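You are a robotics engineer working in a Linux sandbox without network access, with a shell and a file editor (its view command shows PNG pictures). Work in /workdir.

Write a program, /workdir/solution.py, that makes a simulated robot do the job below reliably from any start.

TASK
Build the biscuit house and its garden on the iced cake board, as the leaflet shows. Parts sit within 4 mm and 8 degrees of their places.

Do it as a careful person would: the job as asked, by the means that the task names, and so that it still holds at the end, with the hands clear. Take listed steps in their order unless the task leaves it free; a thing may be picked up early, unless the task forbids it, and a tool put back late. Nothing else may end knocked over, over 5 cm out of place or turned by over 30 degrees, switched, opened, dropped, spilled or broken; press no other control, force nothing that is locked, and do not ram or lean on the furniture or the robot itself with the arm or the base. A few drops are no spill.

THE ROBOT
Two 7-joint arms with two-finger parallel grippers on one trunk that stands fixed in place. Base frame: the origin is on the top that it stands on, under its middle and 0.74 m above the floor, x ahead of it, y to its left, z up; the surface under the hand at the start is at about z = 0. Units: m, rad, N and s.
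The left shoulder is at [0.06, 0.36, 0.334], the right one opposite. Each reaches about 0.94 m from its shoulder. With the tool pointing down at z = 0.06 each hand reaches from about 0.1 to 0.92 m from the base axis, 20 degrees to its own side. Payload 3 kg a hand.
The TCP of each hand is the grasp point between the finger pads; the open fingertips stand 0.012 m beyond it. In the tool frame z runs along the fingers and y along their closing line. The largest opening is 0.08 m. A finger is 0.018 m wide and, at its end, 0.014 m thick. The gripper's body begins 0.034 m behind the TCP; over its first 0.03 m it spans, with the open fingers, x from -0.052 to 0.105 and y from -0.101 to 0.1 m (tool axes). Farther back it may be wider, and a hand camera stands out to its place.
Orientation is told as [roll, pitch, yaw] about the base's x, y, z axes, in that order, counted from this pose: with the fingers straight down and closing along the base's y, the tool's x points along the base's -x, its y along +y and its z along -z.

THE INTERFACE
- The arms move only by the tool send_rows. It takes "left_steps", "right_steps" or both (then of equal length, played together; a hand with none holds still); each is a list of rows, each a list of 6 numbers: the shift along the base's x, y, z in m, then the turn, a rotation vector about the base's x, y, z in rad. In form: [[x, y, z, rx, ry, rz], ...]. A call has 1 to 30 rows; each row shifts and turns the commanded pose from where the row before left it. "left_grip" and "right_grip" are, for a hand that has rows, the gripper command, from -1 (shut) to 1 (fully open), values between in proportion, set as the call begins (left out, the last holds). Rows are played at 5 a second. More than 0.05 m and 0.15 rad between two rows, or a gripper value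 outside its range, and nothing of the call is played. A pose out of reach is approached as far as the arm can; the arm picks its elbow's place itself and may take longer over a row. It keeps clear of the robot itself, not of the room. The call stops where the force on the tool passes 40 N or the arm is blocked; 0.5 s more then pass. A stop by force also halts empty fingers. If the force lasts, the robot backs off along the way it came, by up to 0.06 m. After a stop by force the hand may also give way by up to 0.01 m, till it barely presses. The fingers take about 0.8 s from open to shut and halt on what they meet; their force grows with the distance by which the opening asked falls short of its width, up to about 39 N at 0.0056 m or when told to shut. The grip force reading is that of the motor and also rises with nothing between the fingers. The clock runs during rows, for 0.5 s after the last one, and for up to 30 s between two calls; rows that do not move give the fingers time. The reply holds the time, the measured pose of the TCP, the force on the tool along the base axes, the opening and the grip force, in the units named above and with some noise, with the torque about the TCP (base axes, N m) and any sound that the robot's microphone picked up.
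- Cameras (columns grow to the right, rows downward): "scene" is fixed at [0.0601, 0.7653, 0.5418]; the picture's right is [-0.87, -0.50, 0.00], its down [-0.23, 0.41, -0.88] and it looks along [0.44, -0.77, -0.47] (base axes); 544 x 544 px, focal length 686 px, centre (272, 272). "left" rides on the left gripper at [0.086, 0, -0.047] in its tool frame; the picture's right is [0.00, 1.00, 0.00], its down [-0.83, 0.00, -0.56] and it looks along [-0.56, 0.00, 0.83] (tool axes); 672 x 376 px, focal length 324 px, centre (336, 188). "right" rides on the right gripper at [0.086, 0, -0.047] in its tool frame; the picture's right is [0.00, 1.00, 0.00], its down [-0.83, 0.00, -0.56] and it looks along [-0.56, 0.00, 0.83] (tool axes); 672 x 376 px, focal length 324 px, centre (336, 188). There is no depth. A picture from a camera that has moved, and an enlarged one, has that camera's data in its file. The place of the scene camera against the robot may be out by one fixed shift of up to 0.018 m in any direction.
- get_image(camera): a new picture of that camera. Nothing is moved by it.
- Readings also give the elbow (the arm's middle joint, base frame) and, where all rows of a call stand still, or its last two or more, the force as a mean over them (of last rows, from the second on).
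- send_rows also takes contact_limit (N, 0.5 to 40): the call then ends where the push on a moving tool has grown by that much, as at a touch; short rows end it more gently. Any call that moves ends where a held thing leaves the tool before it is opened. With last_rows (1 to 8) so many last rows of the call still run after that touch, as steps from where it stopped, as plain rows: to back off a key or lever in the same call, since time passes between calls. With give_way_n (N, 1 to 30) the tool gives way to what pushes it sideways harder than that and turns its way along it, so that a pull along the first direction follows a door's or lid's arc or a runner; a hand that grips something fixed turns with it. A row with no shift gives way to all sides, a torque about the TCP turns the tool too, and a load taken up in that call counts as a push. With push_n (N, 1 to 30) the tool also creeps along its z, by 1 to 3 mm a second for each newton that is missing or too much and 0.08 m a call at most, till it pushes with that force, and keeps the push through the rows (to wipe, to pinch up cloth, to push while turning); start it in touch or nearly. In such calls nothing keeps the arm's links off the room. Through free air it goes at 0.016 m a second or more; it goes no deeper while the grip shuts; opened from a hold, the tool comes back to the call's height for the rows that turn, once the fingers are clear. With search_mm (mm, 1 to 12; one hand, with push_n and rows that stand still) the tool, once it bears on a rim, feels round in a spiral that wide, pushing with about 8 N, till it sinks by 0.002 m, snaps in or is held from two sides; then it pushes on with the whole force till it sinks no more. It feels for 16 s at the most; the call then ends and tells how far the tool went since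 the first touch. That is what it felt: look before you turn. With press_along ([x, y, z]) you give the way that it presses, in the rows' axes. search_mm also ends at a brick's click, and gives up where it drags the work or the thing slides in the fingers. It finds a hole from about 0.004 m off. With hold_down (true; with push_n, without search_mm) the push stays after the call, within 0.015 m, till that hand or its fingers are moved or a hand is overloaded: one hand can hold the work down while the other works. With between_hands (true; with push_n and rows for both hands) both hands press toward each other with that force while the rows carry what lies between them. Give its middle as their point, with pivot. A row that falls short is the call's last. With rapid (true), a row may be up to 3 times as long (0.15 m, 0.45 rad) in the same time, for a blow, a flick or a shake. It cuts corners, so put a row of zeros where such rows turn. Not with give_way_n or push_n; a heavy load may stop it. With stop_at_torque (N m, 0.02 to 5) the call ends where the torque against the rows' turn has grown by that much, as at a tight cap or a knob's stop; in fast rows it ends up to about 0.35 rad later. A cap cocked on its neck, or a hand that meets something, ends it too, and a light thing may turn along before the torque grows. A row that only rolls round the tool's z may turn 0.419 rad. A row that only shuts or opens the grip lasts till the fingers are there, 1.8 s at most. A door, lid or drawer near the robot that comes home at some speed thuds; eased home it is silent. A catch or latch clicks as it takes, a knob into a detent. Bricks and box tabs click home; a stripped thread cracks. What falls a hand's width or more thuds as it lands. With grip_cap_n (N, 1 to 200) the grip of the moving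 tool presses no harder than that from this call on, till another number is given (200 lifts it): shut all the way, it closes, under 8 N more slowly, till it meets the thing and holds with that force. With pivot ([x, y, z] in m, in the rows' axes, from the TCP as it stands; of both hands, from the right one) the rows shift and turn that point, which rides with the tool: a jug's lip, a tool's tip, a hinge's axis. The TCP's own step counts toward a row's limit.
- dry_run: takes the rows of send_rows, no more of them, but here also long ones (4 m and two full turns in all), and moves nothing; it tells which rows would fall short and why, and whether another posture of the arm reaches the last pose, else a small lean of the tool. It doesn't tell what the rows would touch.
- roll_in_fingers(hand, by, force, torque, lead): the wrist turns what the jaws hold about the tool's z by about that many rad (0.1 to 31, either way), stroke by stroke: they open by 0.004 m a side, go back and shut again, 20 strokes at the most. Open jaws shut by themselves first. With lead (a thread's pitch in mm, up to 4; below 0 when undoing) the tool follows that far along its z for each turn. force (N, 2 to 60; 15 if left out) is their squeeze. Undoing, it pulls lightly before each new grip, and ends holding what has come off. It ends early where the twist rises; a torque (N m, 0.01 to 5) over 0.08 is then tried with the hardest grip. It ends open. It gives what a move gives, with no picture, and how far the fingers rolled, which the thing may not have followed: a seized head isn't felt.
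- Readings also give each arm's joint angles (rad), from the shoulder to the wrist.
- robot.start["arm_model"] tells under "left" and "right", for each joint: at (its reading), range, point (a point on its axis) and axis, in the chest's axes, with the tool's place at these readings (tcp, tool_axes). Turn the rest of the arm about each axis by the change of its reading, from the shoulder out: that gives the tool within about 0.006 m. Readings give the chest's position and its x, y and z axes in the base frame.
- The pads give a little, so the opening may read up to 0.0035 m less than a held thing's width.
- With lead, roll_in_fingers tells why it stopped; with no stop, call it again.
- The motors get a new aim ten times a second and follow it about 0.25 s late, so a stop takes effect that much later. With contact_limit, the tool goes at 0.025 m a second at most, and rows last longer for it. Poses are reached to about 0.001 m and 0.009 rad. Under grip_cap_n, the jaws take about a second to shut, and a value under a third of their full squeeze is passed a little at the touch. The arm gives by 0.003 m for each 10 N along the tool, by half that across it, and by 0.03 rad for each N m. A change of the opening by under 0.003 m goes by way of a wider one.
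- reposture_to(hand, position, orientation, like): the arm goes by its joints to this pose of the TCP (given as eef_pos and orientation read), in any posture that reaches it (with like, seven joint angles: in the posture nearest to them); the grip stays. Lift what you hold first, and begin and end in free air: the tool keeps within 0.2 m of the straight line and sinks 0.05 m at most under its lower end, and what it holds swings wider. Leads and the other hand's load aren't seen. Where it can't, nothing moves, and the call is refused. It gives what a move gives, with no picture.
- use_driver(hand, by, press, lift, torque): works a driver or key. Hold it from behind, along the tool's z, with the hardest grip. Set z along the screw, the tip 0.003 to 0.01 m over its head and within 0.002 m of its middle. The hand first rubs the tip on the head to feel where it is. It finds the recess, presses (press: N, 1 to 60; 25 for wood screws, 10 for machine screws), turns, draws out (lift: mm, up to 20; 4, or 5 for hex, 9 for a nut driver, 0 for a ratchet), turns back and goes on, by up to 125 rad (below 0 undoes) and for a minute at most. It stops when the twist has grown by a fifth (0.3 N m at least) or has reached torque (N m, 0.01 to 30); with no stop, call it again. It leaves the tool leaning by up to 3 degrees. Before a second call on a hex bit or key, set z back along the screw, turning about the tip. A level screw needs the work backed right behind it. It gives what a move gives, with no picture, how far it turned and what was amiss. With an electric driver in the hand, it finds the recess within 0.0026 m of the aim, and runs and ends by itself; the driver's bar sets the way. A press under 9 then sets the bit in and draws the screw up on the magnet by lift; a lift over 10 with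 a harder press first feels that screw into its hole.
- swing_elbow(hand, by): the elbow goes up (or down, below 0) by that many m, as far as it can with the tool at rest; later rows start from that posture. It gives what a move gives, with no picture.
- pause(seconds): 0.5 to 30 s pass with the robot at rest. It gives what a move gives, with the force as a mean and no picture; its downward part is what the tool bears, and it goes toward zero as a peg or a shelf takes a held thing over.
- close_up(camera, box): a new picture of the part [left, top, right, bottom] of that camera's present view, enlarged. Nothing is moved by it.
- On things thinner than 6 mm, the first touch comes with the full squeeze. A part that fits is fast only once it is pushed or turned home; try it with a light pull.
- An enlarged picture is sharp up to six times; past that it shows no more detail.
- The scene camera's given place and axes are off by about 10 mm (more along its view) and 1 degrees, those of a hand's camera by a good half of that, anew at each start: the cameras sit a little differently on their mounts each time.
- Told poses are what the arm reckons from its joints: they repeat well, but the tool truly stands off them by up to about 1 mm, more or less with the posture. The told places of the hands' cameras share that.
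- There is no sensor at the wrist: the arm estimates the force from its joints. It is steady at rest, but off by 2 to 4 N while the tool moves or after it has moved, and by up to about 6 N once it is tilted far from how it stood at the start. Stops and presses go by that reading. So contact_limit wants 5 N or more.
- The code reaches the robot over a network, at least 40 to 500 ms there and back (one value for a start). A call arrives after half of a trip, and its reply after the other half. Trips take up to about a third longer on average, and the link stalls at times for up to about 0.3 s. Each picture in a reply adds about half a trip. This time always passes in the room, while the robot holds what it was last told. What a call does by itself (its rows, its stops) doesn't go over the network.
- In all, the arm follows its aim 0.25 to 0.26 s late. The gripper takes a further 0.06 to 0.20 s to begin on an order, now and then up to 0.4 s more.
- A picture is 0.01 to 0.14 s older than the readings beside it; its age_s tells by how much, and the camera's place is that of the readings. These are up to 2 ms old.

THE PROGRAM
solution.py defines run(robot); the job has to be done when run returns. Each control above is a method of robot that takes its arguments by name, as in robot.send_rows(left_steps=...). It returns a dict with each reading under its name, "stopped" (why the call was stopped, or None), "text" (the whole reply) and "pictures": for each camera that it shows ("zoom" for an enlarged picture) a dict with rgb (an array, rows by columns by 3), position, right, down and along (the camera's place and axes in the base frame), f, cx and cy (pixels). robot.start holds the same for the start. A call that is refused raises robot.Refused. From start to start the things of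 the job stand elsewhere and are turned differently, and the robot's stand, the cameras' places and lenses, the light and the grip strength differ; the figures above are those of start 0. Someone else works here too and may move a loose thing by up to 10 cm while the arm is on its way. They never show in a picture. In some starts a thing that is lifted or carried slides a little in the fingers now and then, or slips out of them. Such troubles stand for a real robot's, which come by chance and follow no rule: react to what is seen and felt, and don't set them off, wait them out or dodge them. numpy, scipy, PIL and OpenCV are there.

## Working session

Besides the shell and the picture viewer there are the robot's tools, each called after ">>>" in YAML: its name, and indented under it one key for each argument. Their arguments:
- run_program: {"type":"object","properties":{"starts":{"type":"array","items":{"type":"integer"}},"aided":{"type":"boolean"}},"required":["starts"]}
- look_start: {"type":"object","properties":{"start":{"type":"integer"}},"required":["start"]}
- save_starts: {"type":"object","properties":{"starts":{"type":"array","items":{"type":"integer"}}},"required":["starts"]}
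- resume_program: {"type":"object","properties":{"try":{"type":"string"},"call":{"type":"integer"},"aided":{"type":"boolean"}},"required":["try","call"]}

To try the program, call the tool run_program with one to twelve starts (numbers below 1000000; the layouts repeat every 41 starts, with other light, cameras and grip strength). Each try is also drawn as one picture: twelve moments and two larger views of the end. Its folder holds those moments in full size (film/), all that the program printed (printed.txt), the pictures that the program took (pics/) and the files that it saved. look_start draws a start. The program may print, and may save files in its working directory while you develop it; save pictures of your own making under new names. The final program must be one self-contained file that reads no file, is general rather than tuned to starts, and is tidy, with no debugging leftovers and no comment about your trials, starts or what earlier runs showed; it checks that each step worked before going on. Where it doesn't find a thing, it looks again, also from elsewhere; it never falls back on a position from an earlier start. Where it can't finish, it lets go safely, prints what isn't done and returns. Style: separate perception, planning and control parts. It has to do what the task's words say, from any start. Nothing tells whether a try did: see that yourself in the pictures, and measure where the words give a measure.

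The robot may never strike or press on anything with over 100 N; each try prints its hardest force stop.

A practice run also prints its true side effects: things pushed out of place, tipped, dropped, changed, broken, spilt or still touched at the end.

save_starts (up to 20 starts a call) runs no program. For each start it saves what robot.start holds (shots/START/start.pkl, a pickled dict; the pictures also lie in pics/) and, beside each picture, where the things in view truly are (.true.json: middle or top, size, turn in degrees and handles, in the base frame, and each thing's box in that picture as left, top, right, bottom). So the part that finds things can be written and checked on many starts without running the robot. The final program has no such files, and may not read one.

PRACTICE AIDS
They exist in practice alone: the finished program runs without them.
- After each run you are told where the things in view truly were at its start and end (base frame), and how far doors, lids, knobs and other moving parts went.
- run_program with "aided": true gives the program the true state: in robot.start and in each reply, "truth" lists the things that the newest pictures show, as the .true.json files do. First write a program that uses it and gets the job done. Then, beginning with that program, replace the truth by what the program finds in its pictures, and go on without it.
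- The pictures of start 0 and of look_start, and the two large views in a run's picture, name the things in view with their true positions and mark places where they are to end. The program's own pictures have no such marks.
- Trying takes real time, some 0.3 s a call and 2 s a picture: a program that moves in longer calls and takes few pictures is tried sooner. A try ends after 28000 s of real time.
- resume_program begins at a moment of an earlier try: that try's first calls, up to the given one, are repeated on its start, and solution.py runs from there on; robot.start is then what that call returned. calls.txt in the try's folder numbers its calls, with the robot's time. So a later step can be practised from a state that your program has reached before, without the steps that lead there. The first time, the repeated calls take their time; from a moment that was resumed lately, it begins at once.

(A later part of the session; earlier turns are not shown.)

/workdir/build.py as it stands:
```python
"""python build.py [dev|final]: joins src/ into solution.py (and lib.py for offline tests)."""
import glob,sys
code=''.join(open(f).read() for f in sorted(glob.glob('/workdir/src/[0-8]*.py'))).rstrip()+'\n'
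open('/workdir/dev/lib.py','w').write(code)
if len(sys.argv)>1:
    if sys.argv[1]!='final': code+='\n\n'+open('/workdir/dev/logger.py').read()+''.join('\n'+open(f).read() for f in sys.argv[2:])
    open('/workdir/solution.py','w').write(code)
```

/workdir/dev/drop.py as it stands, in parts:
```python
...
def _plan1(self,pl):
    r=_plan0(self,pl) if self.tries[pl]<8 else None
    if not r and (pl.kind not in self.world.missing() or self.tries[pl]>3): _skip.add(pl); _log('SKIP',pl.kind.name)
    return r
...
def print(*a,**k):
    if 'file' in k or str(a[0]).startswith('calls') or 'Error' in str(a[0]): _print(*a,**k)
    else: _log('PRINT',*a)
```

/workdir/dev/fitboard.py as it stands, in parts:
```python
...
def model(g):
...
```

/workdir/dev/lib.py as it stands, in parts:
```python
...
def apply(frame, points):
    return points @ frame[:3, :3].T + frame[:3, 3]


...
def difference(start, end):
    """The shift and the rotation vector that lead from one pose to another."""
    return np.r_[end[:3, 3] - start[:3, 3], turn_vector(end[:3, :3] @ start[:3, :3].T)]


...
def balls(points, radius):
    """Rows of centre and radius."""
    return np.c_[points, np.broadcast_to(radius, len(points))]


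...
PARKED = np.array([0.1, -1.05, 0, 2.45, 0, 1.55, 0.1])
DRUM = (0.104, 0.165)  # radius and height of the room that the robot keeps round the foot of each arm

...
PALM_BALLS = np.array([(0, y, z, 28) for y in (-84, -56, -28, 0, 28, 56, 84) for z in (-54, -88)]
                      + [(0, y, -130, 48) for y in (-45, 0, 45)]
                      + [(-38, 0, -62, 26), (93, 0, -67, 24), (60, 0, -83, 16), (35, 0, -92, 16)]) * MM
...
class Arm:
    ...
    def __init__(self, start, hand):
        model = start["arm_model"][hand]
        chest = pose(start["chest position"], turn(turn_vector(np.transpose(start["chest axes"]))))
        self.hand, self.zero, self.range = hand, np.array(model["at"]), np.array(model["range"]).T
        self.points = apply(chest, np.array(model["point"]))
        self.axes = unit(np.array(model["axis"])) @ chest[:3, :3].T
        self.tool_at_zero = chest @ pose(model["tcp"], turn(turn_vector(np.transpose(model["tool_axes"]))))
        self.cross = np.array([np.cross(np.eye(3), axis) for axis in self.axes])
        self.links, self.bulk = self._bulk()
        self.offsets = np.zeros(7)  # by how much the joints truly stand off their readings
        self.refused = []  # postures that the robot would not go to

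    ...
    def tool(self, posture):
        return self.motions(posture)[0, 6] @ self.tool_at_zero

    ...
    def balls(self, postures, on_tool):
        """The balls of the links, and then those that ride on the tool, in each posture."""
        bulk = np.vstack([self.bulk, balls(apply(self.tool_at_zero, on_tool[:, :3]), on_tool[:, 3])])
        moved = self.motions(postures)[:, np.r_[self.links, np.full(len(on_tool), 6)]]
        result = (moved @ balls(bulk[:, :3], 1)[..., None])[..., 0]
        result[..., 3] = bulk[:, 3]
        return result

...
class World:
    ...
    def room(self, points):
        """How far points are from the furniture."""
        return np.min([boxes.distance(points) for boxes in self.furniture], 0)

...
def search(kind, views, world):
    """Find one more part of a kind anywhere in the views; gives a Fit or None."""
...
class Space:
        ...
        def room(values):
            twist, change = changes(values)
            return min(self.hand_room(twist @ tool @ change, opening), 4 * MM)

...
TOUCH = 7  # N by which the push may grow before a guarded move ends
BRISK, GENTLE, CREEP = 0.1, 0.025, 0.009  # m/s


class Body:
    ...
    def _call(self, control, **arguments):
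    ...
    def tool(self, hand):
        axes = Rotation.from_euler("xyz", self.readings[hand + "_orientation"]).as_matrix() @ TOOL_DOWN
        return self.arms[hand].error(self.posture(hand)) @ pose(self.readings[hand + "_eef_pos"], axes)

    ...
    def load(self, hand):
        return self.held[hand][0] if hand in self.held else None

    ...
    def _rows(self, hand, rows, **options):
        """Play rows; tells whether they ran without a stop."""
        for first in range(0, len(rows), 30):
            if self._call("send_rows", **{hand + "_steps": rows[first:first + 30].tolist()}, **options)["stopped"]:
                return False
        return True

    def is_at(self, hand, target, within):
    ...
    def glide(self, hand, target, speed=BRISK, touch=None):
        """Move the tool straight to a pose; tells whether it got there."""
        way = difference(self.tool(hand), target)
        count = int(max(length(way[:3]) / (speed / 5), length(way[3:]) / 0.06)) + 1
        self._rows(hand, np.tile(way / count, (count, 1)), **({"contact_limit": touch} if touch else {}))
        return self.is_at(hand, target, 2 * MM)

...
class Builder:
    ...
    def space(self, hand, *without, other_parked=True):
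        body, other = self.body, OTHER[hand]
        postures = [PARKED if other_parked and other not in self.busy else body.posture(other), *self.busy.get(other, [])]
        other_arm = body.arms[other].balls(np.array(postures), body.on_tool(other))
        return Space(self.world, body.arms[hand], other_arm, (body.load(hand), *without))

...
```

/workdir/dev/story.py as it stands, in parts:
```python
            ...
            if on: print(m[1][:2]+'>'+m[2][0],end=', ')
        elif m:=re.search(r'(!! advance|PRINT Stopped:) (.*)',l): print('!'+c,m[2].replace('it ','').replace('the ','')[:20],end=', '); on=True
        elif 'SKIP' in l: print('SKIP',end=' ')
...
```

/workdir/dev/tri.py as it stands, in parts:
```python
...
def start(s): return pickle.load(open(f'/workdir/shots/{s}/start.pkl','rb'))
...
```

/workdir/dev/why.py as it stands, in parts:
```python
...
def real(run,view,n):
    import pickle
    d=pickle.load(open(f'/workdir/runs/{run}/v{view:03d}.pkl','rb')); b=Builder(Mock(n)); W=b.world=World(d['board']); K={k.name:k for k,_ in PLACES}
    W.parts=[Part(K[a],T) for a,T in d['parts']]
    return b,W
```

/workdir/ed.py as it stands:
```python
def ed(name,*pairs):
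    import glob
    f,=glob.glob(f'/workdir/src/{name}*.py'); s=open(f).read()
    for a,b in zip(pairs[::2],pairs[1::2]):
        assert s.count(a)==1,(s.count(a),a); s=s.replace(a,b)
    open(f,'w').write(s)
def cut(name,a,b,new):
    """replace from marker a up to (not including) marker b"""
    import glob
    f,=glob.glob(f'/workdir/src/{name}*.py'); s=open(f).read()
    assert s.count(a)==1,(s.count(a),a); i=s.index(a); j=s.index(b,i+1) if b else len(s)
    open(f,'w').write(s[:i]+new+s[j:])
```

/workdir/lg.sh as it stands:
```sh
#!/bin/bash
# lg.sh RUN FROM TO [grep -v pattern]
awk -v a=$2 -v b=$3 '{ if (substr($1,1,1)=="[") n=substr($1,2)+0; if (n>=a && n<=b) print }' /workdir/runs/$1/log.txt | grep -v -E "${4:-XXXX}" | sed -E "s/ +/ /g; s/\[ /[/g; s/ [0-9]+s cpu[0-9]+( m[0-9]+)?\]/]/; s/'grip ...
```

```bash
cd /workdir; pkill -f tumble.py; cat /tmp/f1.txt /tmp/f2.txt | wc -l; cat /tmp/f1.txt /tmp/f2.txt | grep -E "NO|LOOP|Error" | cut -c1-170; cat > /tmp/e.py <<'E'
from ed import *
ed('50','''        for first in range(0, len(rows), 30):
            if self._call("send_rows", **{hand + "_steps": rows[first:first + 30].tolist()}, **options)["stopped"]:
                return False
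        return True
''','''        return not self._call("send_rows", **{hand + "_steps": rows.tolist()}, **options)["stopped"]
''','''        """Move the tool straight to a pose; tells whether it got there."""''','''        """Move the tool straight to a pose, aiming anew with each call; tells whether it got there."""''',
'''        self._rows(hand, np.tile(way / count, (count, 1)), **({"contact_limit": touch} if touch else {}))
''','''        for to_go in range(count, 0, -MOST_ROWS):
            rows = np.tile(difference(self.tool(hand), target) / to_go, (min(to_go, MOST_ROWS), 1))
            if not self._rows(hand, rows, **({"contact_limit": touch} if touch else {})):
                break
''','''BRISK, GENTLE, CREEP = 0.1, 0.025, 0.009  # m/s
''','''BRISK, GENTLE, CREEP = 0.1, 0.025, 0.009  # m/s
MOST_ROWS = 30  # in one call
''')
E
python - < /tmp/e.py; python build.py; for r in 85 86 90 95; do echo == $r; grep -E "!! advance" runs/029_start$r/log.txt | grep -v -E "slipped out|other hand did not" | sed -E "s/ +/ /g; s/ [0-9]+s cpu[0-9]+ m[0-9]+//; s/!! advance//" | cut -c1-190; done
```

```text
70
3 20 L32 gable [ 30 155   4] up [-0.1  1.   0.1] 35s NOPLAN
4 24 L24 door [-30   3  17] up [-0.9  0.2 -0.3] 12s NOHANDOVER
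4 27 L40 door [ -45 -188  -10] up [0. 1. 0.] 87s NOHANDOVER
== 85
[257]  no gable can be brought to its place
[259]  no gable can be brought to its place
[457]  it could not be set on its foot as it was held
[552]  no tall tree half can be brought to its place
== 86
[607]  no roof can be brought to its place
[934]  the right arm did not arrive: stopped (right hand): the arm was blocked (forearm on something outside); the commanded pose is now the measured one
== 90
[323]  no gable can be brought to its place
[486]  it has slid in the fingers
[495]  it could not be set on its foot as it was held
[538]  the fingers did not get round it
[560]  the fingers did not get round it
[588]  the short tree half is not where it was
[644]  it has slid in the fingers
[844]  it has slid in the fingers
[1128]  it met something on the way down
[1149]  it met something on the way down
== 95
[614]  the fingers did not get round it
[785]  it has slid in the fingers
[792]  it could not be set on its foot as it was held
```

```bash
cd /workdir; ./lg.sh 029_start86 924 945 zzzz 220; grep -l "blocked" runs/0[12][0-9]*/log.txt runs/031*/log.txt; grep -h "blocked" runs/01[5-9]*/log.txt runs/02*/log.txt | grep '!! advance' | cut -c1-200
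```

```text
[924] rows left 4 [0. 0. 0. 0. 0. 0.] {cap: 15, 'left_grip': -0.45} -> [0.4556, 0.0537, 0.4292] [-0.004, -0.539, -2.616] F [0.0, -0.3, 0.0] w 0.0224 0.1 
[924] >> come_to left [366.8 6.2 338.6] [-45. 0. -70.] goal [353.2 -11.5 319.5] [48.9 20.5 132.4]
[925] repost left [0.4 0.13 0.06 1.71 0.56 1.85 -0.75] dq 0.08 [-0.5 0.1 -0.1] w 0.0224 
[926] rows left 30 [-35.4 -13. -38. -0.8 1.2 -1.1] {lim: 7} -> [0.4101, 0.0228, 0.3846] [-0.78, 0.003, -1.215] F [1.8, -1.7, 0.6] w 0.0224 0.2 
[927] rows left 30 [-35.4 -13. -38. -0.8 1.2 -1.1] {lim: 7} -> [0.3744, 0.0114, 0.3458] [-0.78, 0.003, -1.215] F [1.6, 0.7, 0.3] w 0.0224 0.0 
[928] rows left 7 [-8.3 -3. -8.9 -0.2 0.3 -0.3] {lim: 7} -> [0.3659, 0.0082, 0.3364] [-0.78, 0.003, -1.215] F [-0.1, 1.1, 0.1] w 0.0224 0.1 
[929] rows left 9 [0. 0. 0. 0. 0. 0.] {cap: 15, 'left_grip': -1.0} -> [0.3656, 0.0077, 0.3367] [-0.787, 0.007, -1.215] F [-2.1, 0.1, 2.8] w 0.0058 12.9 
[930] rows right 4 [0. 0. 0. 0. 0. 0.] {cap: 15, 'right_grip': 0.02} -> [0.3315, 0.0206, 0.3251] [-0.735, 0.312, 2.269] F [-4.2, 1.4, -3.1] w 0.0414 0.0 
[931] rows right 24 [-79.6 -29. 85. 0. 0. 0. ] -> [0.2527, -0.0078, 0.4093] [-0.735, 0.312, 2.269] F [-3.4, 1.5, -3.5] w 0.0414 0.1 
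[931] >> set_down fence place
[931] >> come_to left [257.1 0.1 50.9] [-0. 30. -90.] goal [256.4 0.2 22.5] [0. 0. 89.8]
[932] repost right [0.95 -0.83 0.24 2.63 -0.5 0.81 -0.97] dq 0.00 [0.3 -0.6 -0.1] w 0.0414 
[932] REFUSED it found no way there; nothing moved [0.949 -0.831 0.237 2.63 -0.501 0.805 -0.972] [0.65 -1.4 0.22 2.56 -0.23 1.28 -0.33]
[933] repost right [0.8 -1.12 0.23 2.59 -0.37 1.04 -0.65] dq 0.00 [0.1 -0.4 0.5] w 0.0414 
[934] repost right [0.65 -1.4 0.22 2.56 -0.23 1.28 -0.33] dq 0.27 [9.9 36.3 -11.7] w 0.0414 {'stopped': 'stopped (right hand): the arm was blocked (forearm on something outside); the commanded pose is now the measured on
[934] !! come_to the right arm did not arrive: stopped (right hand): the arm was blocked (forearm on something outside); the commanded pose is now the measured one
[934] !! set_down the right arm did not arrive: stopped (right hand): the arm was blocked (forearm on something outside); the commanded pose is now the measured one
[934] !! advance the right arm did not arrive: stopped (right hand): the arm was blocked (forearm on something outside); the commanded pose is now the measured one
[934] PRINT At the fence: the right arm did not arrive: stopped (right hand): the arm was blocked (forearm on something outside); the commanded pose is now the measured one.
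[934] >> advance fence 1
[934] >> set_down fence place
[934] >> come_to left [257.1 0.1 50.9] [-0. 30. -90.] goal [256.4 0.2 22.5] [0. 0. 89.8]
[935] repost right [0.1 -1.05 0. 2.45 0. 1.55 0.1 ] dq 0.00 [-0.2 0.1 0.1] w 0.0414 {'hardest press of base, trunk or arm so far': '84 N', 'stops so far': 1}
[936] repost left [0.99 0.27 0.15 2.34 -0.29 1.04 -0.21] dq 0.01 [0.1 0.4 -0.5] w 0.0058 {'hardest press of base, trunk or arm so far': '84 N', 'stops so far': 1}
[937] view 256 left f 505 eye [0.257 0.051 0.18 ] along [0. -0.07 -1. ]
[938] repost right [0.14 -0.97 0.22 2.4 0.14 1.52 0.29] dq 0.00 [0.2 0.6 -0.2] w 0.0414 {'hardest press of base, trunk or arm so far': '84 N', 'stops so far': 1}
[939] repost right [0.11 -0.4 0.13 2.34 0.38 1.41 -1.15] dq 0.02 [0.3 -0.1 0. ] w 0.0414 {'hardest press of base, trunk or arm so far': '84 N', 'stops so far': 1}
[940] repost right [0.07 0.17 0.05 2.29 0.62 1.31 -2.59] dq 0.01 [-0.1 0. 0.3] w 0.0414 {'hardest press of base, trunk or arm so far': '84 N', 'stops so far': 1}
[941] view 257 right f 1475 eye [0.538 -0.275 0.163] along [-0.69 0.7 -0.19]
[941] track fence [256, 257] [257. -0.2 76.5] [0.1 0. 90. ] sup 1.00 n 148 rough 0.05 doubt 0.82 moved [-0.7 -0.4 -1.7] [0.1 0.2 0.1]
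[942] rows left 8 [-0.5 0.3 -37. 0.3 -0.9 -3.6] -> [0.2565, -0.0, 0.0699] [0.0, 0.527, -1.578] F [2.2, -0.4, -1.6] w 0.0058 13.6 {'hardest press of base, trunk or arm so far': '84 N', 'stops so far': 1}
[943] rows left 10 [0.4 0.3 -17.4 0.3 0.8 6.5] {lim: 7} -> [0.2566, 0.0001, 0.0526] [-0.001, 0.529, -1.569] F [0.6, 1.3, -3.6] w 0.0058 13.6 {'hardest press of base, trunk or arm so far': '84 N', 'stops so far': 1}
[944] rows left 4 [0. 0. 0. 0. 0. 0.] {cap: 15, 'left_grip': -0.68} -> [0.2566, -0.0, 0.0525] [-0.001, 0.529, -1.569] F [0.1, 1.7, -3.4] w 0.0126 0.1 {'hardest press of base, trunk or arm so far': '84 N', 'stops so far':
[945] rows left 14 [0.1 -35.1 60.6 0. 0. 0. ] -> [0.2559, -0.035, 0.1131] [-0.001, 0.529, -1.569] F [2.9, 0.0, -1.3] w 0.0126 0.1 {'hardest press of base, trunk or arm so far': '84 N', 'stops so far': 1}
runs/029_start86/log.txt
[934 2240s cpu588 m337] !! advance the right arm did not arrive: stopped (right hand): the arm was blocked (forearm on something outside); the commanded pose is now the measured one
```

```bash
cd /workdir; cat > /tmp/t.py <<'E'
import sys; sys.path.insert(0,'/workdir/dev')
from why import *
b,W=real('029_start86',255,4); s=b.space('right'); a=s.arm
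for q in ([0.8,-1.12,0.23,2.59,-0.37,1.04,-0.65],[0.77,-1.17,0.23,2.59,-0.35,1.08,-0.6],[0.65,-1.4,0.22,2.56,-0.23,1.28,-0.33],PARKED):
    B=a.balls(np.array(q),PALM_BALLS[:0])[0]; print(q)
    for k in range(9,15): print('  ',k,a.links[k],B[k].round(3),round((W.room(B[k:k+1,:3])[0]-B[k,3])*1e3))
E
python /tmp/t.py; grep -a "^\[ *934" runs/029_start86/log.txt | head -1 | cut -c1-600; ls shots | tr '\n' ' '
```

```text
[0.8, -1.12, 0.23, 2.59, -0.37, 1.04, -0.65]
   9 1 [-0.118 -0.544  0.458  0.07 ] 45
   10 2 [-0.085 -0.559  0.555  0.066] 34
   11 2 [-0.17  -0.492  0.533  0.066] 101
   12 4 [-0.101 -0.462  0.631  0.066] 131
   13 4 [-0.058 -0.407  0.637  0.064] 181
   14 4 [-0.048 -0.338  0.621  0.055] 207
[0.77, -1.17, 0.23, 2.59, -0.35, 1.08, -0.6]
   9 1 [-0.128 -0.542  0.445  0.07 ] 47
   10 2 [-0.099 -0.562  0.543  0.066] 31
   11 2 [-0.18  -0.492  0.52   0.066] 101
   12 4 [-0.114 -0.468  0.621  0.066] 125
   13 4 [-0.071 -0.414  0.631  0.064] 181
   14 4 [-0.058 -0.344  0.618  0.055] 209
[0.65, -1.4, 0.22, 2.56, -0.23, 1.28, -0.33]
   9 1 [-0.163 -0.53   0.382  0.07 ] 59
   10 2 [-0.154 -0.567  0.479  0.066] 26
   11 2 [-0.222 -0.484  0.455  0.066] 109
   12 4 [-0.175 -0.486  0.57   0.066] 107
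   13 4 [-0.129 -0.44   0.597  0.064] 155
   14 4 [-0.11  -0.371  0.603  0.055] 224
[ 0.1  -1.05  0.    2.45  0.    1.55  0.1 ]
   9 1 [-0.186 -0.385  0.475  0.07 ] 204
   10 2 [-0.167 -0.438  0.563  0.066] 155
   11 2 [-0.178 -0.328  0.563  0.066] 254
   12 4 [-0.113 -0.377  0.657  0.066] 160
   13 4 [-0.045 -0.37   0.669  0.064] 150
   14 4 [ 0.01  -0.325  0.679  0.055] 149
[934 2240s cpu588 m337]   repost right [ 0.65 -1.4   0.22  2.56 -0.23  1.28 -0.33] dq 0.27 [  9.9  36.3 -11.7] w 0.0414 {'stopped': 'stopped (right hand): the arm was blocked (forearm on something outside); the commanded pose is now the measured one', 'the right forearm leant on something, up to 88 N': '', 'hardest press of base, trunk or arm so far': '84 N', 'stops so far': 1, 'stopped (right hand)': 'the arm was blocked (forearm on something outside); the commanded pose is now the measured one'}
0 1 10 11 12 13 14 15 16 17 18 19 2 20 21 22 23 24 25 26 27 28 29 3 30 31 32 33 34 35 36 37 38 39 4 40 41 42 43 5 6 7 8 82 83 9 
```

```bash
cd /workdir; python - <<'E'
import glob,json,numpy as np,pickle
P=np.array([-.2,-.58,.55]); R=[]
for n in range(41):
    p=pickle.load(open(f'shots/{n}/start.pkl','rb'))['pictures']['scene']; d=P-p['position']; z=d@p['along']
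    print(n,np.round(p['position'],2),end=' ; ')
for f in glob.glob('runs/*/pics/*.json')+glob.glob('shots/*/pics/*.json'):
    if 'true' in f: continue
    try: j=json.load(open(f))
    except: continue
    if 'position' not in j: continue
    d=P-j['position']; z=d@j['along']
    if z>0:
        u=j['cx']+j['f']*(d@j['right'])/z; v=j['cy']+j['f']*(d@j['down'])/z
        if 0<u<672 and 0<v<376: R.append((round(abs(v-188)+abs(u-336)/2),f,round(u),round(v)))
print(); print(len(R),*sorted(R)[:12],sep='\n')
E
```

```text
0 [0.06 0.77 0.54] ; 1 [0.01 0.01 1.05] ; 2 [-0.12 -0.07  1.37] ; 3 [0.08 0.64 0.74] ; 4 [ 0.04 -0.13  1.05] ; 5 [-0.08 -0.02  0.86] ; 6 [-0.08 -0.01  0.87] ; 7 [0.09 0.01 1.03] ; 8 [-0.05  0.06  0.99] ; 9 [-0.06 -0.09  1.  ] ; 10 [-0.04 -0.04  1.01] ; 11 [-0.18  0.21  0.84] ; 12 [ 0.01 -0.16  1.05] ; 13 [-0.07 -0.12  0.99] ; 14 [-0.02  0.08  1.03] ; 15 [0.01 0.11 1.04] ; 16 [0.2  0.75 0.35] ; 17 [-0.15  0.32  0.75] ; 18 [0.08 0.7  0.61] ; 19 [ 0.03 -0.06  1.03] ; 20 [ 0.05 -0.01  1.02] ; 21 [0.19 0.63 0.37] ; 22 [-0.01  0.01  1.01] ; 23 [0.2  0.77 0.51] ; 24 [-0.23  0.27  0.67] ; 25 [0.17 0.68 0.7 ] ; 26 [0.11 0.71 0.63] ; 27 [0.09 0.02 1.04] ; 28 [-0.01 -0.39  1.05] ; 29 [-0.22 -0.04  1.34] ; 30 [ 0.01 -0.03  1.  ] ; 31 [-0.08 -0.02  0.87] ; 32 [ 0.   -0.04  1.02] ; 33 [0.13 0.65 0.61] ; 34 [-0.23  0.27  0.72] ; 35 [0.11 0.68 0.68] ; 36 [ 0.08 -0.02  1.05] ; 37 [ 0.08 -0.08  1.02] ; 38 [0.06 0.03 1.04] ; 39 [-0.08  0.    0.86] ; 40 [-0.08 -0.01  0.86] ; 
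9
(125, 'runs/025_start12/pics/308_zoom.json', 194, 242)
(149, 'runs/024_start28/pics/033_right.json', 319, 48)
(169, 'runs/029_start86/pics/939_zoom.json', 370, 340)
(172, 'runs/024_start28/pics/006_left.json', 159, 105)
(183, 'runs/024_start28/pics/011_left.json', 128, 109)
(186, 'runs/025_start15/pics/362_zoom.json', 253, 332)
(189, 'runs/029_start85/pics/739_zoom.json', 252, 335)
(259, 'runs/030_start101/pics/000_scene.json', 619, 306)
(301, 'runs/029_start86/pics/479_zoom.json', 60, 351)
```

```bash
cd /workdir; python - <<'E'
from PIL import Image, ImageDraw
import glob
L=[('runs/025_start12/pics/308_zoom.png',194,242),('runs/024_start28/pics/033_right.png',319,48),('runs/029_start86/pics/939_zoom.png',370,340),('runs/024_start28/pics/006_left.png',159,105),('runs/025_start15/pics/362_zoom.png',253,332),('runs/029_start85/pics/739_zoom.png',252,335)]
L+=[(glob.glob('shots/%d/pics/*scene.png'%n)[0],0,0) for n in (16,21,24)]
w,h=600,336
o=Image.new('RGB',(w*3,h*2+544))
for k,(f,u,v) in enumerate(L):
    i=Image.open(f).convert('RGB'); ImageDraw.Draw(i).ellipse((u-6,v-6,u+6,v+6),outline='red',width=3); o.paste(i.rotate(180).resize((w,h)) if k<6 else i,((k%3)*w,(k//3)*h))
o.save('/tmp/a.png')
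E
```

```text
(no output)
```

View /tmp/a.png

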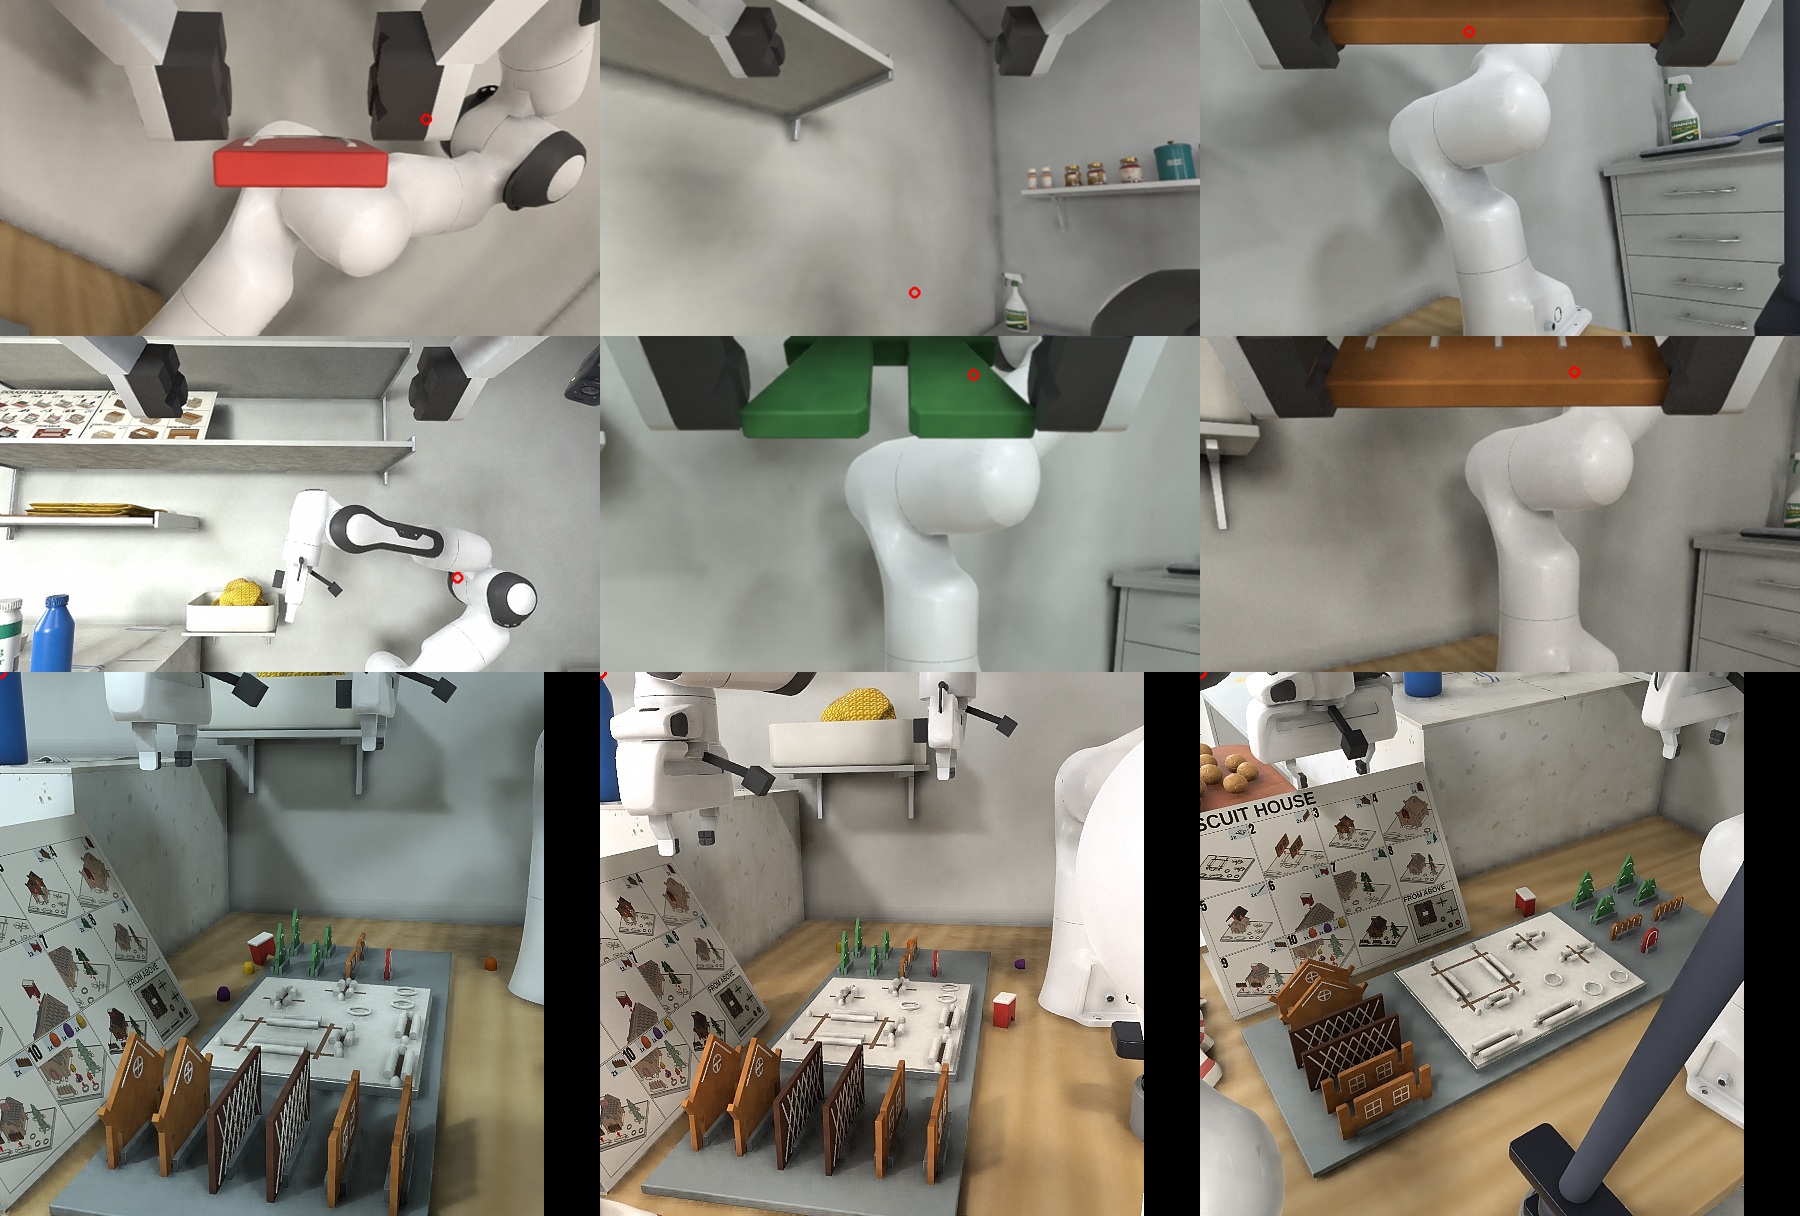

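```bash
cd /workdir; cat > /tmp/t.py <<'E'
import sys,re; sys.path.insert(0,'/workdir/dev')
from why import *
b,W=real('029_start86',255,4); A=b.body.arms
R=[];F=[]
for f in sorted(glob.glob('/workdir/runs/0[23]*/log.txt')):
    last={}
    for l in open(f,errors='ignore'):
        m=re.search(r'repost (\w+) \[([^\]]*)\] dq ([\d.]+)',l)
        if m:
            q=np.array(m[2].split(),float); R.append((float(m[3]),f.split('/')[3],l.split()[0],m[1],q.tolist(),last.get(m[1]))); last[m[1]]=q.tolist()
        if 'REFUSED' in l: F.append((f.split('/')[3],re.sub(' +',' ',l.split('REFUSED')[1].strip())))
d=np.array([r[0] for r in R]); print(len(d),np.percentile(d,[50,90,99,99.9]),(d>.2).sum(),len(F))
for r in sorted(R,key=lambda r:-r[0])[:10]: print(r[:5])
import collections; print(collections.Counter(x[1][:40] for x in F))
for x in F[::max(1,len(F)//14)]: print(x[0],x[1][36:])
for q in ([0.8,-1.12,0.23,2.59,-0.37,1.04,-0.65],[0.65,-1.4,0.22,2.56,-0.23,1.28,-0.33]): print(fmt(A['right'].tool(np.array(q))))
print(A['right'].range)
E
python /tmp/t.py | cut -c1-200
```

```text
16948 [0.02    0.06    0.17    0.41053] 106 104
(3.68, '026_start60', '[239', 'left', [1.43, -0.0, -0.14, 2.24, -0.72, 0.87, 1.76])
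(2.17, '026_start60', '[212', 'right', [0.9, -1.58, -0.02, 2.26, -0.5, 1.98, 0.56])
(1.82, '021_start37', '[387', 'left', [0.89, -1.58, -0.09, 2.31, -0.01, 2.06, 0.45])
(1.33, '022_start17', '[402', 'right', [-0.75, -1.4, -0.36, 2.43, 0.66, 1.68, -2.87])
(1.23, '028_start77', '[340', 'right', [0.08, -1.33, -0.34, 2.41, -2.16, 0.18, 1.65])
(1.02, '027_start71', '[410', 'right', [0.1, -1.05, 0.0, 2.45, 0.0, 1.55, 0.1])
(0.99, '023_start39', '[115', 'right', [-0.37, -1.46, 0.33, 2.47, -0.84, 0.58, -1.05])
(0.81, '021_start37', '[394', 'left', [0.63, -1.42, 0.08, 1.58, 1.15, 1.83, 0.62])
(0.65, '029_start85', '[108', 'left', [0.96, -1.41, 0.26, 2.33, -0.77, 2.24, -1.18])
(0.62, '028_start77', '[295', 'right', [1.11, 0.0, -1.27, 2.86, -0.52, 0.41, -1.2])
Counter({'it found no way there; nothing moved [ 0': 81, 'it found no way there; nothing moved [-0': 21, 'it found no way there; nothing moved [-1': 1, 'it found no way there; nothing moved [0.': 1})
020_start13  [ 0.094 -1.049 0.002 2.449 0.007 1.55 0.094] [ 0.1 -1.37 0.02 2.52 0.03 1.8 0.12]
021_start8  [ 0.182 -1.183 -0.154 2.885 -2.258 -0.428 1.445] [ 0.21 -1.42 -0.21 2.87 -2.3 -0.43 1.4 ]
023_start21  [-0.599 -0.754 -0.325 2.777 0.065 1.548 -1.991] [-0.86 -0.65 -0.4 2.89 0.1 1.55 -2.71]
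023_start28  [-0.578 -0.04 -0.368 2.805 -1.292 0.138 -1.281] [-0.3 0.09 -0.45 2.76 -1.91 -0.14 -2.12]
026_start58  [-0.332 -0.258 0.11 2.81 -1.78 -0.07 -1.52 ] [-0.42 -0.49 0.53 2.74 -2.52 -0.43 -1.92]
027_start66  [ 0.157 -0.56 0.101 2.365 0.311 1.546 -1.225] [ 0.11 -1.38 0.02 2.52 0.02 1.8 0.12]
027_start67  [ 0.347 0.01 -0.187 2.62 -0.874 0.503 -1.332] [ 0.29 0.06 0.04 2.89 -0.73 -0.39 -3.13]
028_start75  [ 0.51 -1.016 0.073 2.67 0.295 1.593 -0.086] [ 0.11 -1.38 0.02 2.52 0.02 1.8 0.12]
028_start81  [ 0.093 -1.047 0.002 2.449 0.005 1.55 0.096] [ 0.1 -1.37 0.02 2.52 0.02 1.8 0.12]
028_start84  [ 0.18 -0.735 -0.056 2.423 0.213 1.543 -1.155] [ 0.11 -1.38 0.02 2.52 0.02 1.8 0.12]
029_start85  [ 0.141 -1. 0.014 2.435 0.103 1.672 -0.546] [ 0.11 -1.38 0.02 2.52 0.02 1.8 0.12]
029_start86  [ 0.949 -0.831 0.237 2.63 -0.501 0.805 -0.972] [ 0.65 -1.4 0.22 2.56 -0.23 1.28 -0.33]
029_start90  [0.164 0.278 0.052 2.56 0.34 1.068 0.154] [ 0.12 -0.17 0.08 2.78 0.13 1.06 -3.04]
029_start95  [-0.229 -1.108 -0.11 2.606 -0.08 1.621 -0.66 ] [ 0.11 -1.38 0.02 2.52 0.02 1.8 0.12]
031_start203  [ 0.091 -1.049 0.005 2.45 0.002 1.55 0.098] [ 0.1 -1.37 0.03 2.52 0.02 1.8 0.12]
[ 259.6 -109.9  562.4] [-132.6    3.9  -80.5]
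[ 219.4 -204.6  602.2] [-139.1   26.1 -108. ]
[[-2.86234 -1.72788 -2.86234  0.10472 -2.86234 -0.57596 -3.64774]
 [ 2.86234  1.72788  2.86234  3.03687  2.86234  3.12414  2.07694]]
```

```bash
cd /workdir; cat >> /tmp/t.py <<'E'
print('----')
Q=np.array([r[4] for r in R]); FQ=np.array([re.findall(r'\[([^\]]*)\]',x[1])[1].split() for x in F],float)
AQ=np.vstack([Q,FQ]); bad=np.r_[d>.2,np.ones(len(FQ),bool)]
def tab(j,edges,m):
    print('q%d'%j,' '.join('%.2f:%d/%d'%(a,(k:=m&(AQ[:,j]>=a)&(AQ[:,j]<c))[bad].sum(),k.sum()) for a,c in zip(edges,edges[1:])))
m=np.ones(len(AQ),bool); tab(1,np.r_[-1.8,np.arange(-1.5,-.95,.05),2],m)
m&=AQ[:,1]>-1.25; tab(3,np.r_[0,np.arange(2.5,3.1,.05)],m); tab(5,np.r_[np.arange(-.6,.9,.15),3.2],m)
m&=AQ[:,3]<2.7; tab(5,np.r_[np.arange(-.6,.9,.15),3.2],m); tab(6,np.r_[-3.7,-3.4,-3.1,-2.5,-1,1,1.6,1.9,2.2],m)
for r in [r for r in sorted(R,key=lambda r:-r[0]) if r[4][1]>-1.25][:16]: print(r)
E
python /tmp/t.py | sed -n '/^----/,$p' | cut -c1-220
```

```text
----
q1 -1.80:10/29 -1.50:2/19 -1.45:7/42 -1.40:65/132 -1.35:4/26 -1.30:3/45 -1.25:4/57 -1.20:0/47 -1.15:1/31 -1.10:1/1819 -1.05:0/83 -1.00:113/14722
q3 0.00:37/11020 2.50:7/445 2.55:15/534 2.60:7/479 2.65:6/784 2.70:5/574 2.75:5/780 2.80:26/771 2.85:10/837 2.90:1/322 2.95:0/213 3.00:0/0 3.05:0/0
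q5 -0.60:0/10 -0.45:10/173 -0.30:3/96 -0.15:2/83 0.00:2/168 0.15:1/298 0.30:6/681 0.45:3/1422 0.60:17/1966 0.75:75/11862
q5 -0.60:0/2 -0.45:1/33 -0.30:1/42 -0.15:0/50 0.00:1/75 0.15:0/169 0.30:2/304 0.45:2/889 0.60:17/1492 0.75:48/10206
q6 -3.70:1/175 -3.40:1/402 -3.10:3/837 -2.50:11/3106 -1.00:47/7548 1.00:7/807 1.60:2/341 1.90:0/46
(3.68, '026_start60', '[239', 'left', [1.43, -0.0, -0.14, 2.24, -0.72, 0.87, 1.76], [0.69, 0.7, 0.53, 1.67, 0.23, 0.98, -1.94])
(1.02, '027_start71', '[410', 'right', [0.1, -1.05, 0.0, 2.45, 0.0, 1.55, 0.1], [0.09, 0.01, -0.12, 2.77, -1.04, 0.61, -0.65])
(0.62, '028_start77', '[295', 'right', [1.11, 0.0, -1.27, 2.86, -0.52, 0.41, -1.2], [0.67, -0.02, -0.68, 2.85, -0.3, 0.83, -1.12])
(0.57, '023_start38', '[211', 'right', [0.3, 0.55, 1.17, 0.8, -0.72, 1.83, -2.58], [0.2, -0.25, 0.59, 1.62, -0.36, 1.69, -1.24])
(0.5, '024_start28', '[21', 'right', [-0.97, -1.22, 0.72, 1.83, -0.46, 1.67, 0.94], [0.1, -1.05, 0.0, 2.45, 0.0, 1.55, 0.1])
(0.46, '029_start95', '[778', 'right', [-0.14, -0.99, 0.35, 2.34, 0.37, 0.69, -0.05], [-0.08, -0.01, -0.15, 2.83, -0.07, 0.6, -0.09])
(0.42, '021_start9', '[436', 'right', [0.66, 0.02, -0.2, 2.88, 0.08, 0.87, -0.08], [-0.41, -0.06, -0.4, 2.94, 0.05, 0.52, 0.14])
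(0.42, '025_start12', '[804', 'right', [0.05, -0.02, -0.01, 2.7, -0.0, 0.46, -1.53], [0.84, -0.07, 0.23, 2.46, -0.39, 0.72, 1.63])
(0.35, '031_start205', '[572', 'left', [0.4, -0.01, 0.03, 2.52, 0.38, 0.77, -2.22], [0.15, -0.01, -0.02, 2.8, 1.36, 0.81, -2.65])
(0.33, '027_start71', '[610', 'right', [1.0, -0.0, 0.18, 2.21, -0.2, 1.43, -0.32], [0.21, -0.03, 0.01, 2.58, -0.71, 0.85, -0.81])
(0.33, '028_start74', '[403', 'right', [1.0, -0.01, 0.18, 2.22, -0.19, 1.42, -0.32], [0.2, -0.03, 0.01, 2.59, -0.72, 0.84, -0.8])
(0.32, '021_start37', '[314', 'right', [0.72, 0.01, 0.02, 2.67, -0.32, 0.66, -0.55], [0.15, -0.05, -0.02, 2.81, -0.59, 0.49, -0.91])
(0.32, '029_start85', '[465', 'left', [0.9, -0.03, 0.21, 2.42, -0.31, 0.61, -2.05], [1.53, 0.25, -0.33, 2.05, 0.41, 0.73, 1.96])
(0.31, '020_start13', '[343', 'right', [1.03, -0.0, 0.13, 2.21, -0.19, 1.43, -0.33], [0.28, -0.03, -0.06, 2.58, -0.71, 0.85, -0.8])
(0.3, '026_start58', '[304', 'right', [-0.19, -0.0, 0.0, 2.68, 0.01, 0.45, -1.77], [0.31, -0.16, 0.01, 2.9, -0.76, 0.74, -0.59])
(0.29, '021_start9', '[348', 'right', [1.01, -0.0, 0.16, 2.21, -0.19, 1.43, -0.32], [0.27, -0.03, -0.05, 2.58, -0.71, 0.86, -0.8])
```

```bash
cd /workdir; cat > /tmp/e.py <<'E'
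from ed import *
ed('20','''DRUM = (0.104''','''MOST_RECLINE = 1.3  # rad that an upper arm may lean back; past that, the robot picks postures of its own
DRUM = (0.104''','''        self.points = apply(chest, np.array(model["point"]))
''','''        self.range[0, 1] = -MOST_RECLINE
        self.points = apply(chest, np.array(model["point"]))
''')
E
python - < /tmp/e.py; python build.py; grep -l -E "leant|hardest press" runs/0[123]*/log.txt;  ./lg.sh 029_start90 480 496 zzzz 200 | grep -v "repost\|view"; ./lg.sh 029_start90 528 538 zzzz 200 | grep -v "repost\|view"; ./lg.sh 029_start95 604 614 zzzz 200 | grep -v "repost\|view"
```

```text
runs/029_start86/log.txt
[484] track short tree half [125, 126] [342.8 -119.6 77.1] [7. 0.7 92. ] sup 0.92 n 128 rough 0.32 doubt 1.02 moved [1.1 6.8 -3.4] [7. 0.7 2. ]
[486] track short tree half [125, 126, 127] [342.8 -119.4 77.4] [7.5 0.2 91.2] sup 0.92 n 188 rough 0.25 doubt 0.70 moved [1. 6.8 -3.2] [7.4 0.2 1.2]
[486] !! set_down it has slid in the fingers
[486] !! advance it has slid in the fingers
[486] PRINT At the short tree half: it has slid in the fingers.
[486] >> advance short tree half 1
[486] >> hand_over right
[486] >> let_go 
[486] >> come_to right [247.4 -352. 35.1] [0. 60. 45.] goal [246.4 -352.4 10.6] [7.3 0.3 -43.7]
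[492] rows right 30 [0. 0. -52.8 0. 0. 0. ] {lim: 7} -> [0.2477, -0.3522, 0.0371] [-0.003, 1.047, 0.784] F [-0.5, 2.0, 1.9] w 0.0423 13.1 
[493] rows right 2 [0. 0. -3.5 0. 0. 0. ] {lim: 7} -> [0.2474, -0.3522, 0.0338] [-0.011, 1.049, 0.778] F [-1.3, 2.9, 5.6] w 0.0423 13.1 
[494] rows right 4 [0. 0. 0. 0. 0. 0.] {cap: 15, 'right_grip': 0.55} -> [0.2474, -0.3522, 0.0337] [-0.009, 1.049, 0.778] F [-1.4, 2.3, 1.4] w 0.0616 0.1 
[495] rows right 17 [0. 0. 80. 0. 0. 0.] -> [0.247, -0.3518, 0.1135] [-0.009, 1.047, 0.78] F [-0.4, 4.1, 0.4] w 0.0616 0.1 
[495] !! advance it could not be set on its foot as it was held
[495] PRINT At the short tree half: it could not be set on its foot as it was held.
[495] >> advance short tree half 1
[528] rows left 4 [0. 0. 0. 0. 0. 0.] {cap: 15, 'left_grip': 0.55} -> [0.327, -0.3138, 0.1121] [-0.002, -0.539, -2.614] F [3.3, 2.0, -1.3] w 0.0619 0.1 
[528] >> come_to left [225.8 -375.6 25.6] [1. -29. -136.] goal [246.5 -355.7 11.8] [90.7 -0.5 -46. ]
[531] rows left 30 [-18.2 -18.5 -45.9 -2.3 0.9 -2.6] {lim: 7} -> [0.2298, -0.3712, 0.0381] [0.009, -0.504, -2.375] F [5.0, 2.8, 0.9] w 0.0619 0.1 
[532] rows left 7 [-4.3 -4.3 -10.7 -0.5 0.2 -0.6] {lim: 7} -> [0.2258, -0.3749, 0.0271] [0.007, -0.504, -2.375] F [2.4, 1.5, -0.4] w 0.0619 0.1 
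[533] rows left 9 [0. 0. 0. 0. 0. 0.] {cap: 15, 'left_grip': -1.0} -> [0.2258, -0.3751, 0.0275] [0.008, -0.504, -2.377] F [2.2, 0.9, 1.4] w 0.0403 12.9 
[534] rows left 4 [0. 0. 0. 0. 0. 0.] {cap: 15, 'left_grip': 0.55} -> [0.2258, -0.375, 0.0275] [0.008, -0.504, -2.377] F [3.7, 0.0, 0.9] w 0.0619 0.1 
[535] rows left 13 [22.8 21.4 56.3 0. 0. 0. ] -> [0.2502, -0.3552, 0.0831] [0.008, -0.504, -2.377] F [1.8, 2.1, 1.2] w 0.0619 0.1 
[538] fit_resting short tree half [245.2 -353. 11.9] [90.8 -0.5 -39.2] sup 1.00 n 280 rough 0.15 doubt 0.63
[538] !! take the fingers did not get round it
[538] !! advance the fingers did not get round it
[538] PRINT At the short tree half: the fingers did not get round it.
[538] >> advance short tree half 1
[607] rows right 30 [-1.6 -1.3 -52.6 -3.9 -0.5 -0.4] {lim: 7} -> [0.5455, -0.2885, 0.0249] [0.04, 0.002, 2.407] F [-1.4, -1.4, -1.2] w 0.0372 0.0 
[608] rows right 7 [-0.4 -0.3 -12.3 -0.9 -0.1 -0.1] {lim: 7} -> [0.5456, -0.2885, 0.0177] [0.037, 0.004, 2.407] F [-0.8, 1.3, -0.2] w 0.0372 0.1 TOUCH row 7
[609] rows right 4 [0. 0. 0. 0. 0. 0.] {cap: 15, 'right_grip': -0.07} -> [0.5455, -0.2885, 0.0177] [0.037, 0.004, 2.407] F [-1.0, 1.6, -0.2] w 0.0372 0.4 
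[610] rows right 13 [2.8 -0.1 61.3 0. 0. 0. ] -> [0.5472, -0.2892, 0.0788] [0.037, 0.004, 2.407] F [-0.3, -0.3, -0.1] w 0.0372 0.0 
[614] fit_resting tall tree half [530.8 -297.5 1.8] [90. 0.1 -177.3] sup 0.96 n 305 rough 0.14 doubt 0.65
[614] !! take the fingers did not get round it
[614] !! advance the fingers did not get round it
[614] PRINT At the tall tree half: the fingers did not get round it.
[614] >> advance tall tree half 1
```

```bash
cd /workdir; sed -i 's/if not r and (pl.kind not in self.world.missing() or self.tries\[pl\]>3)/if not r and self.tries[pl]>3/; s/self.tries\[pl\]<8/self.tries[pl]<11/' dev/drop.py; python build.py dev dev/drop.py; df -h /workdir | tail -1
```

```text
/dev/vda        252G   12G   71G  14% /
```

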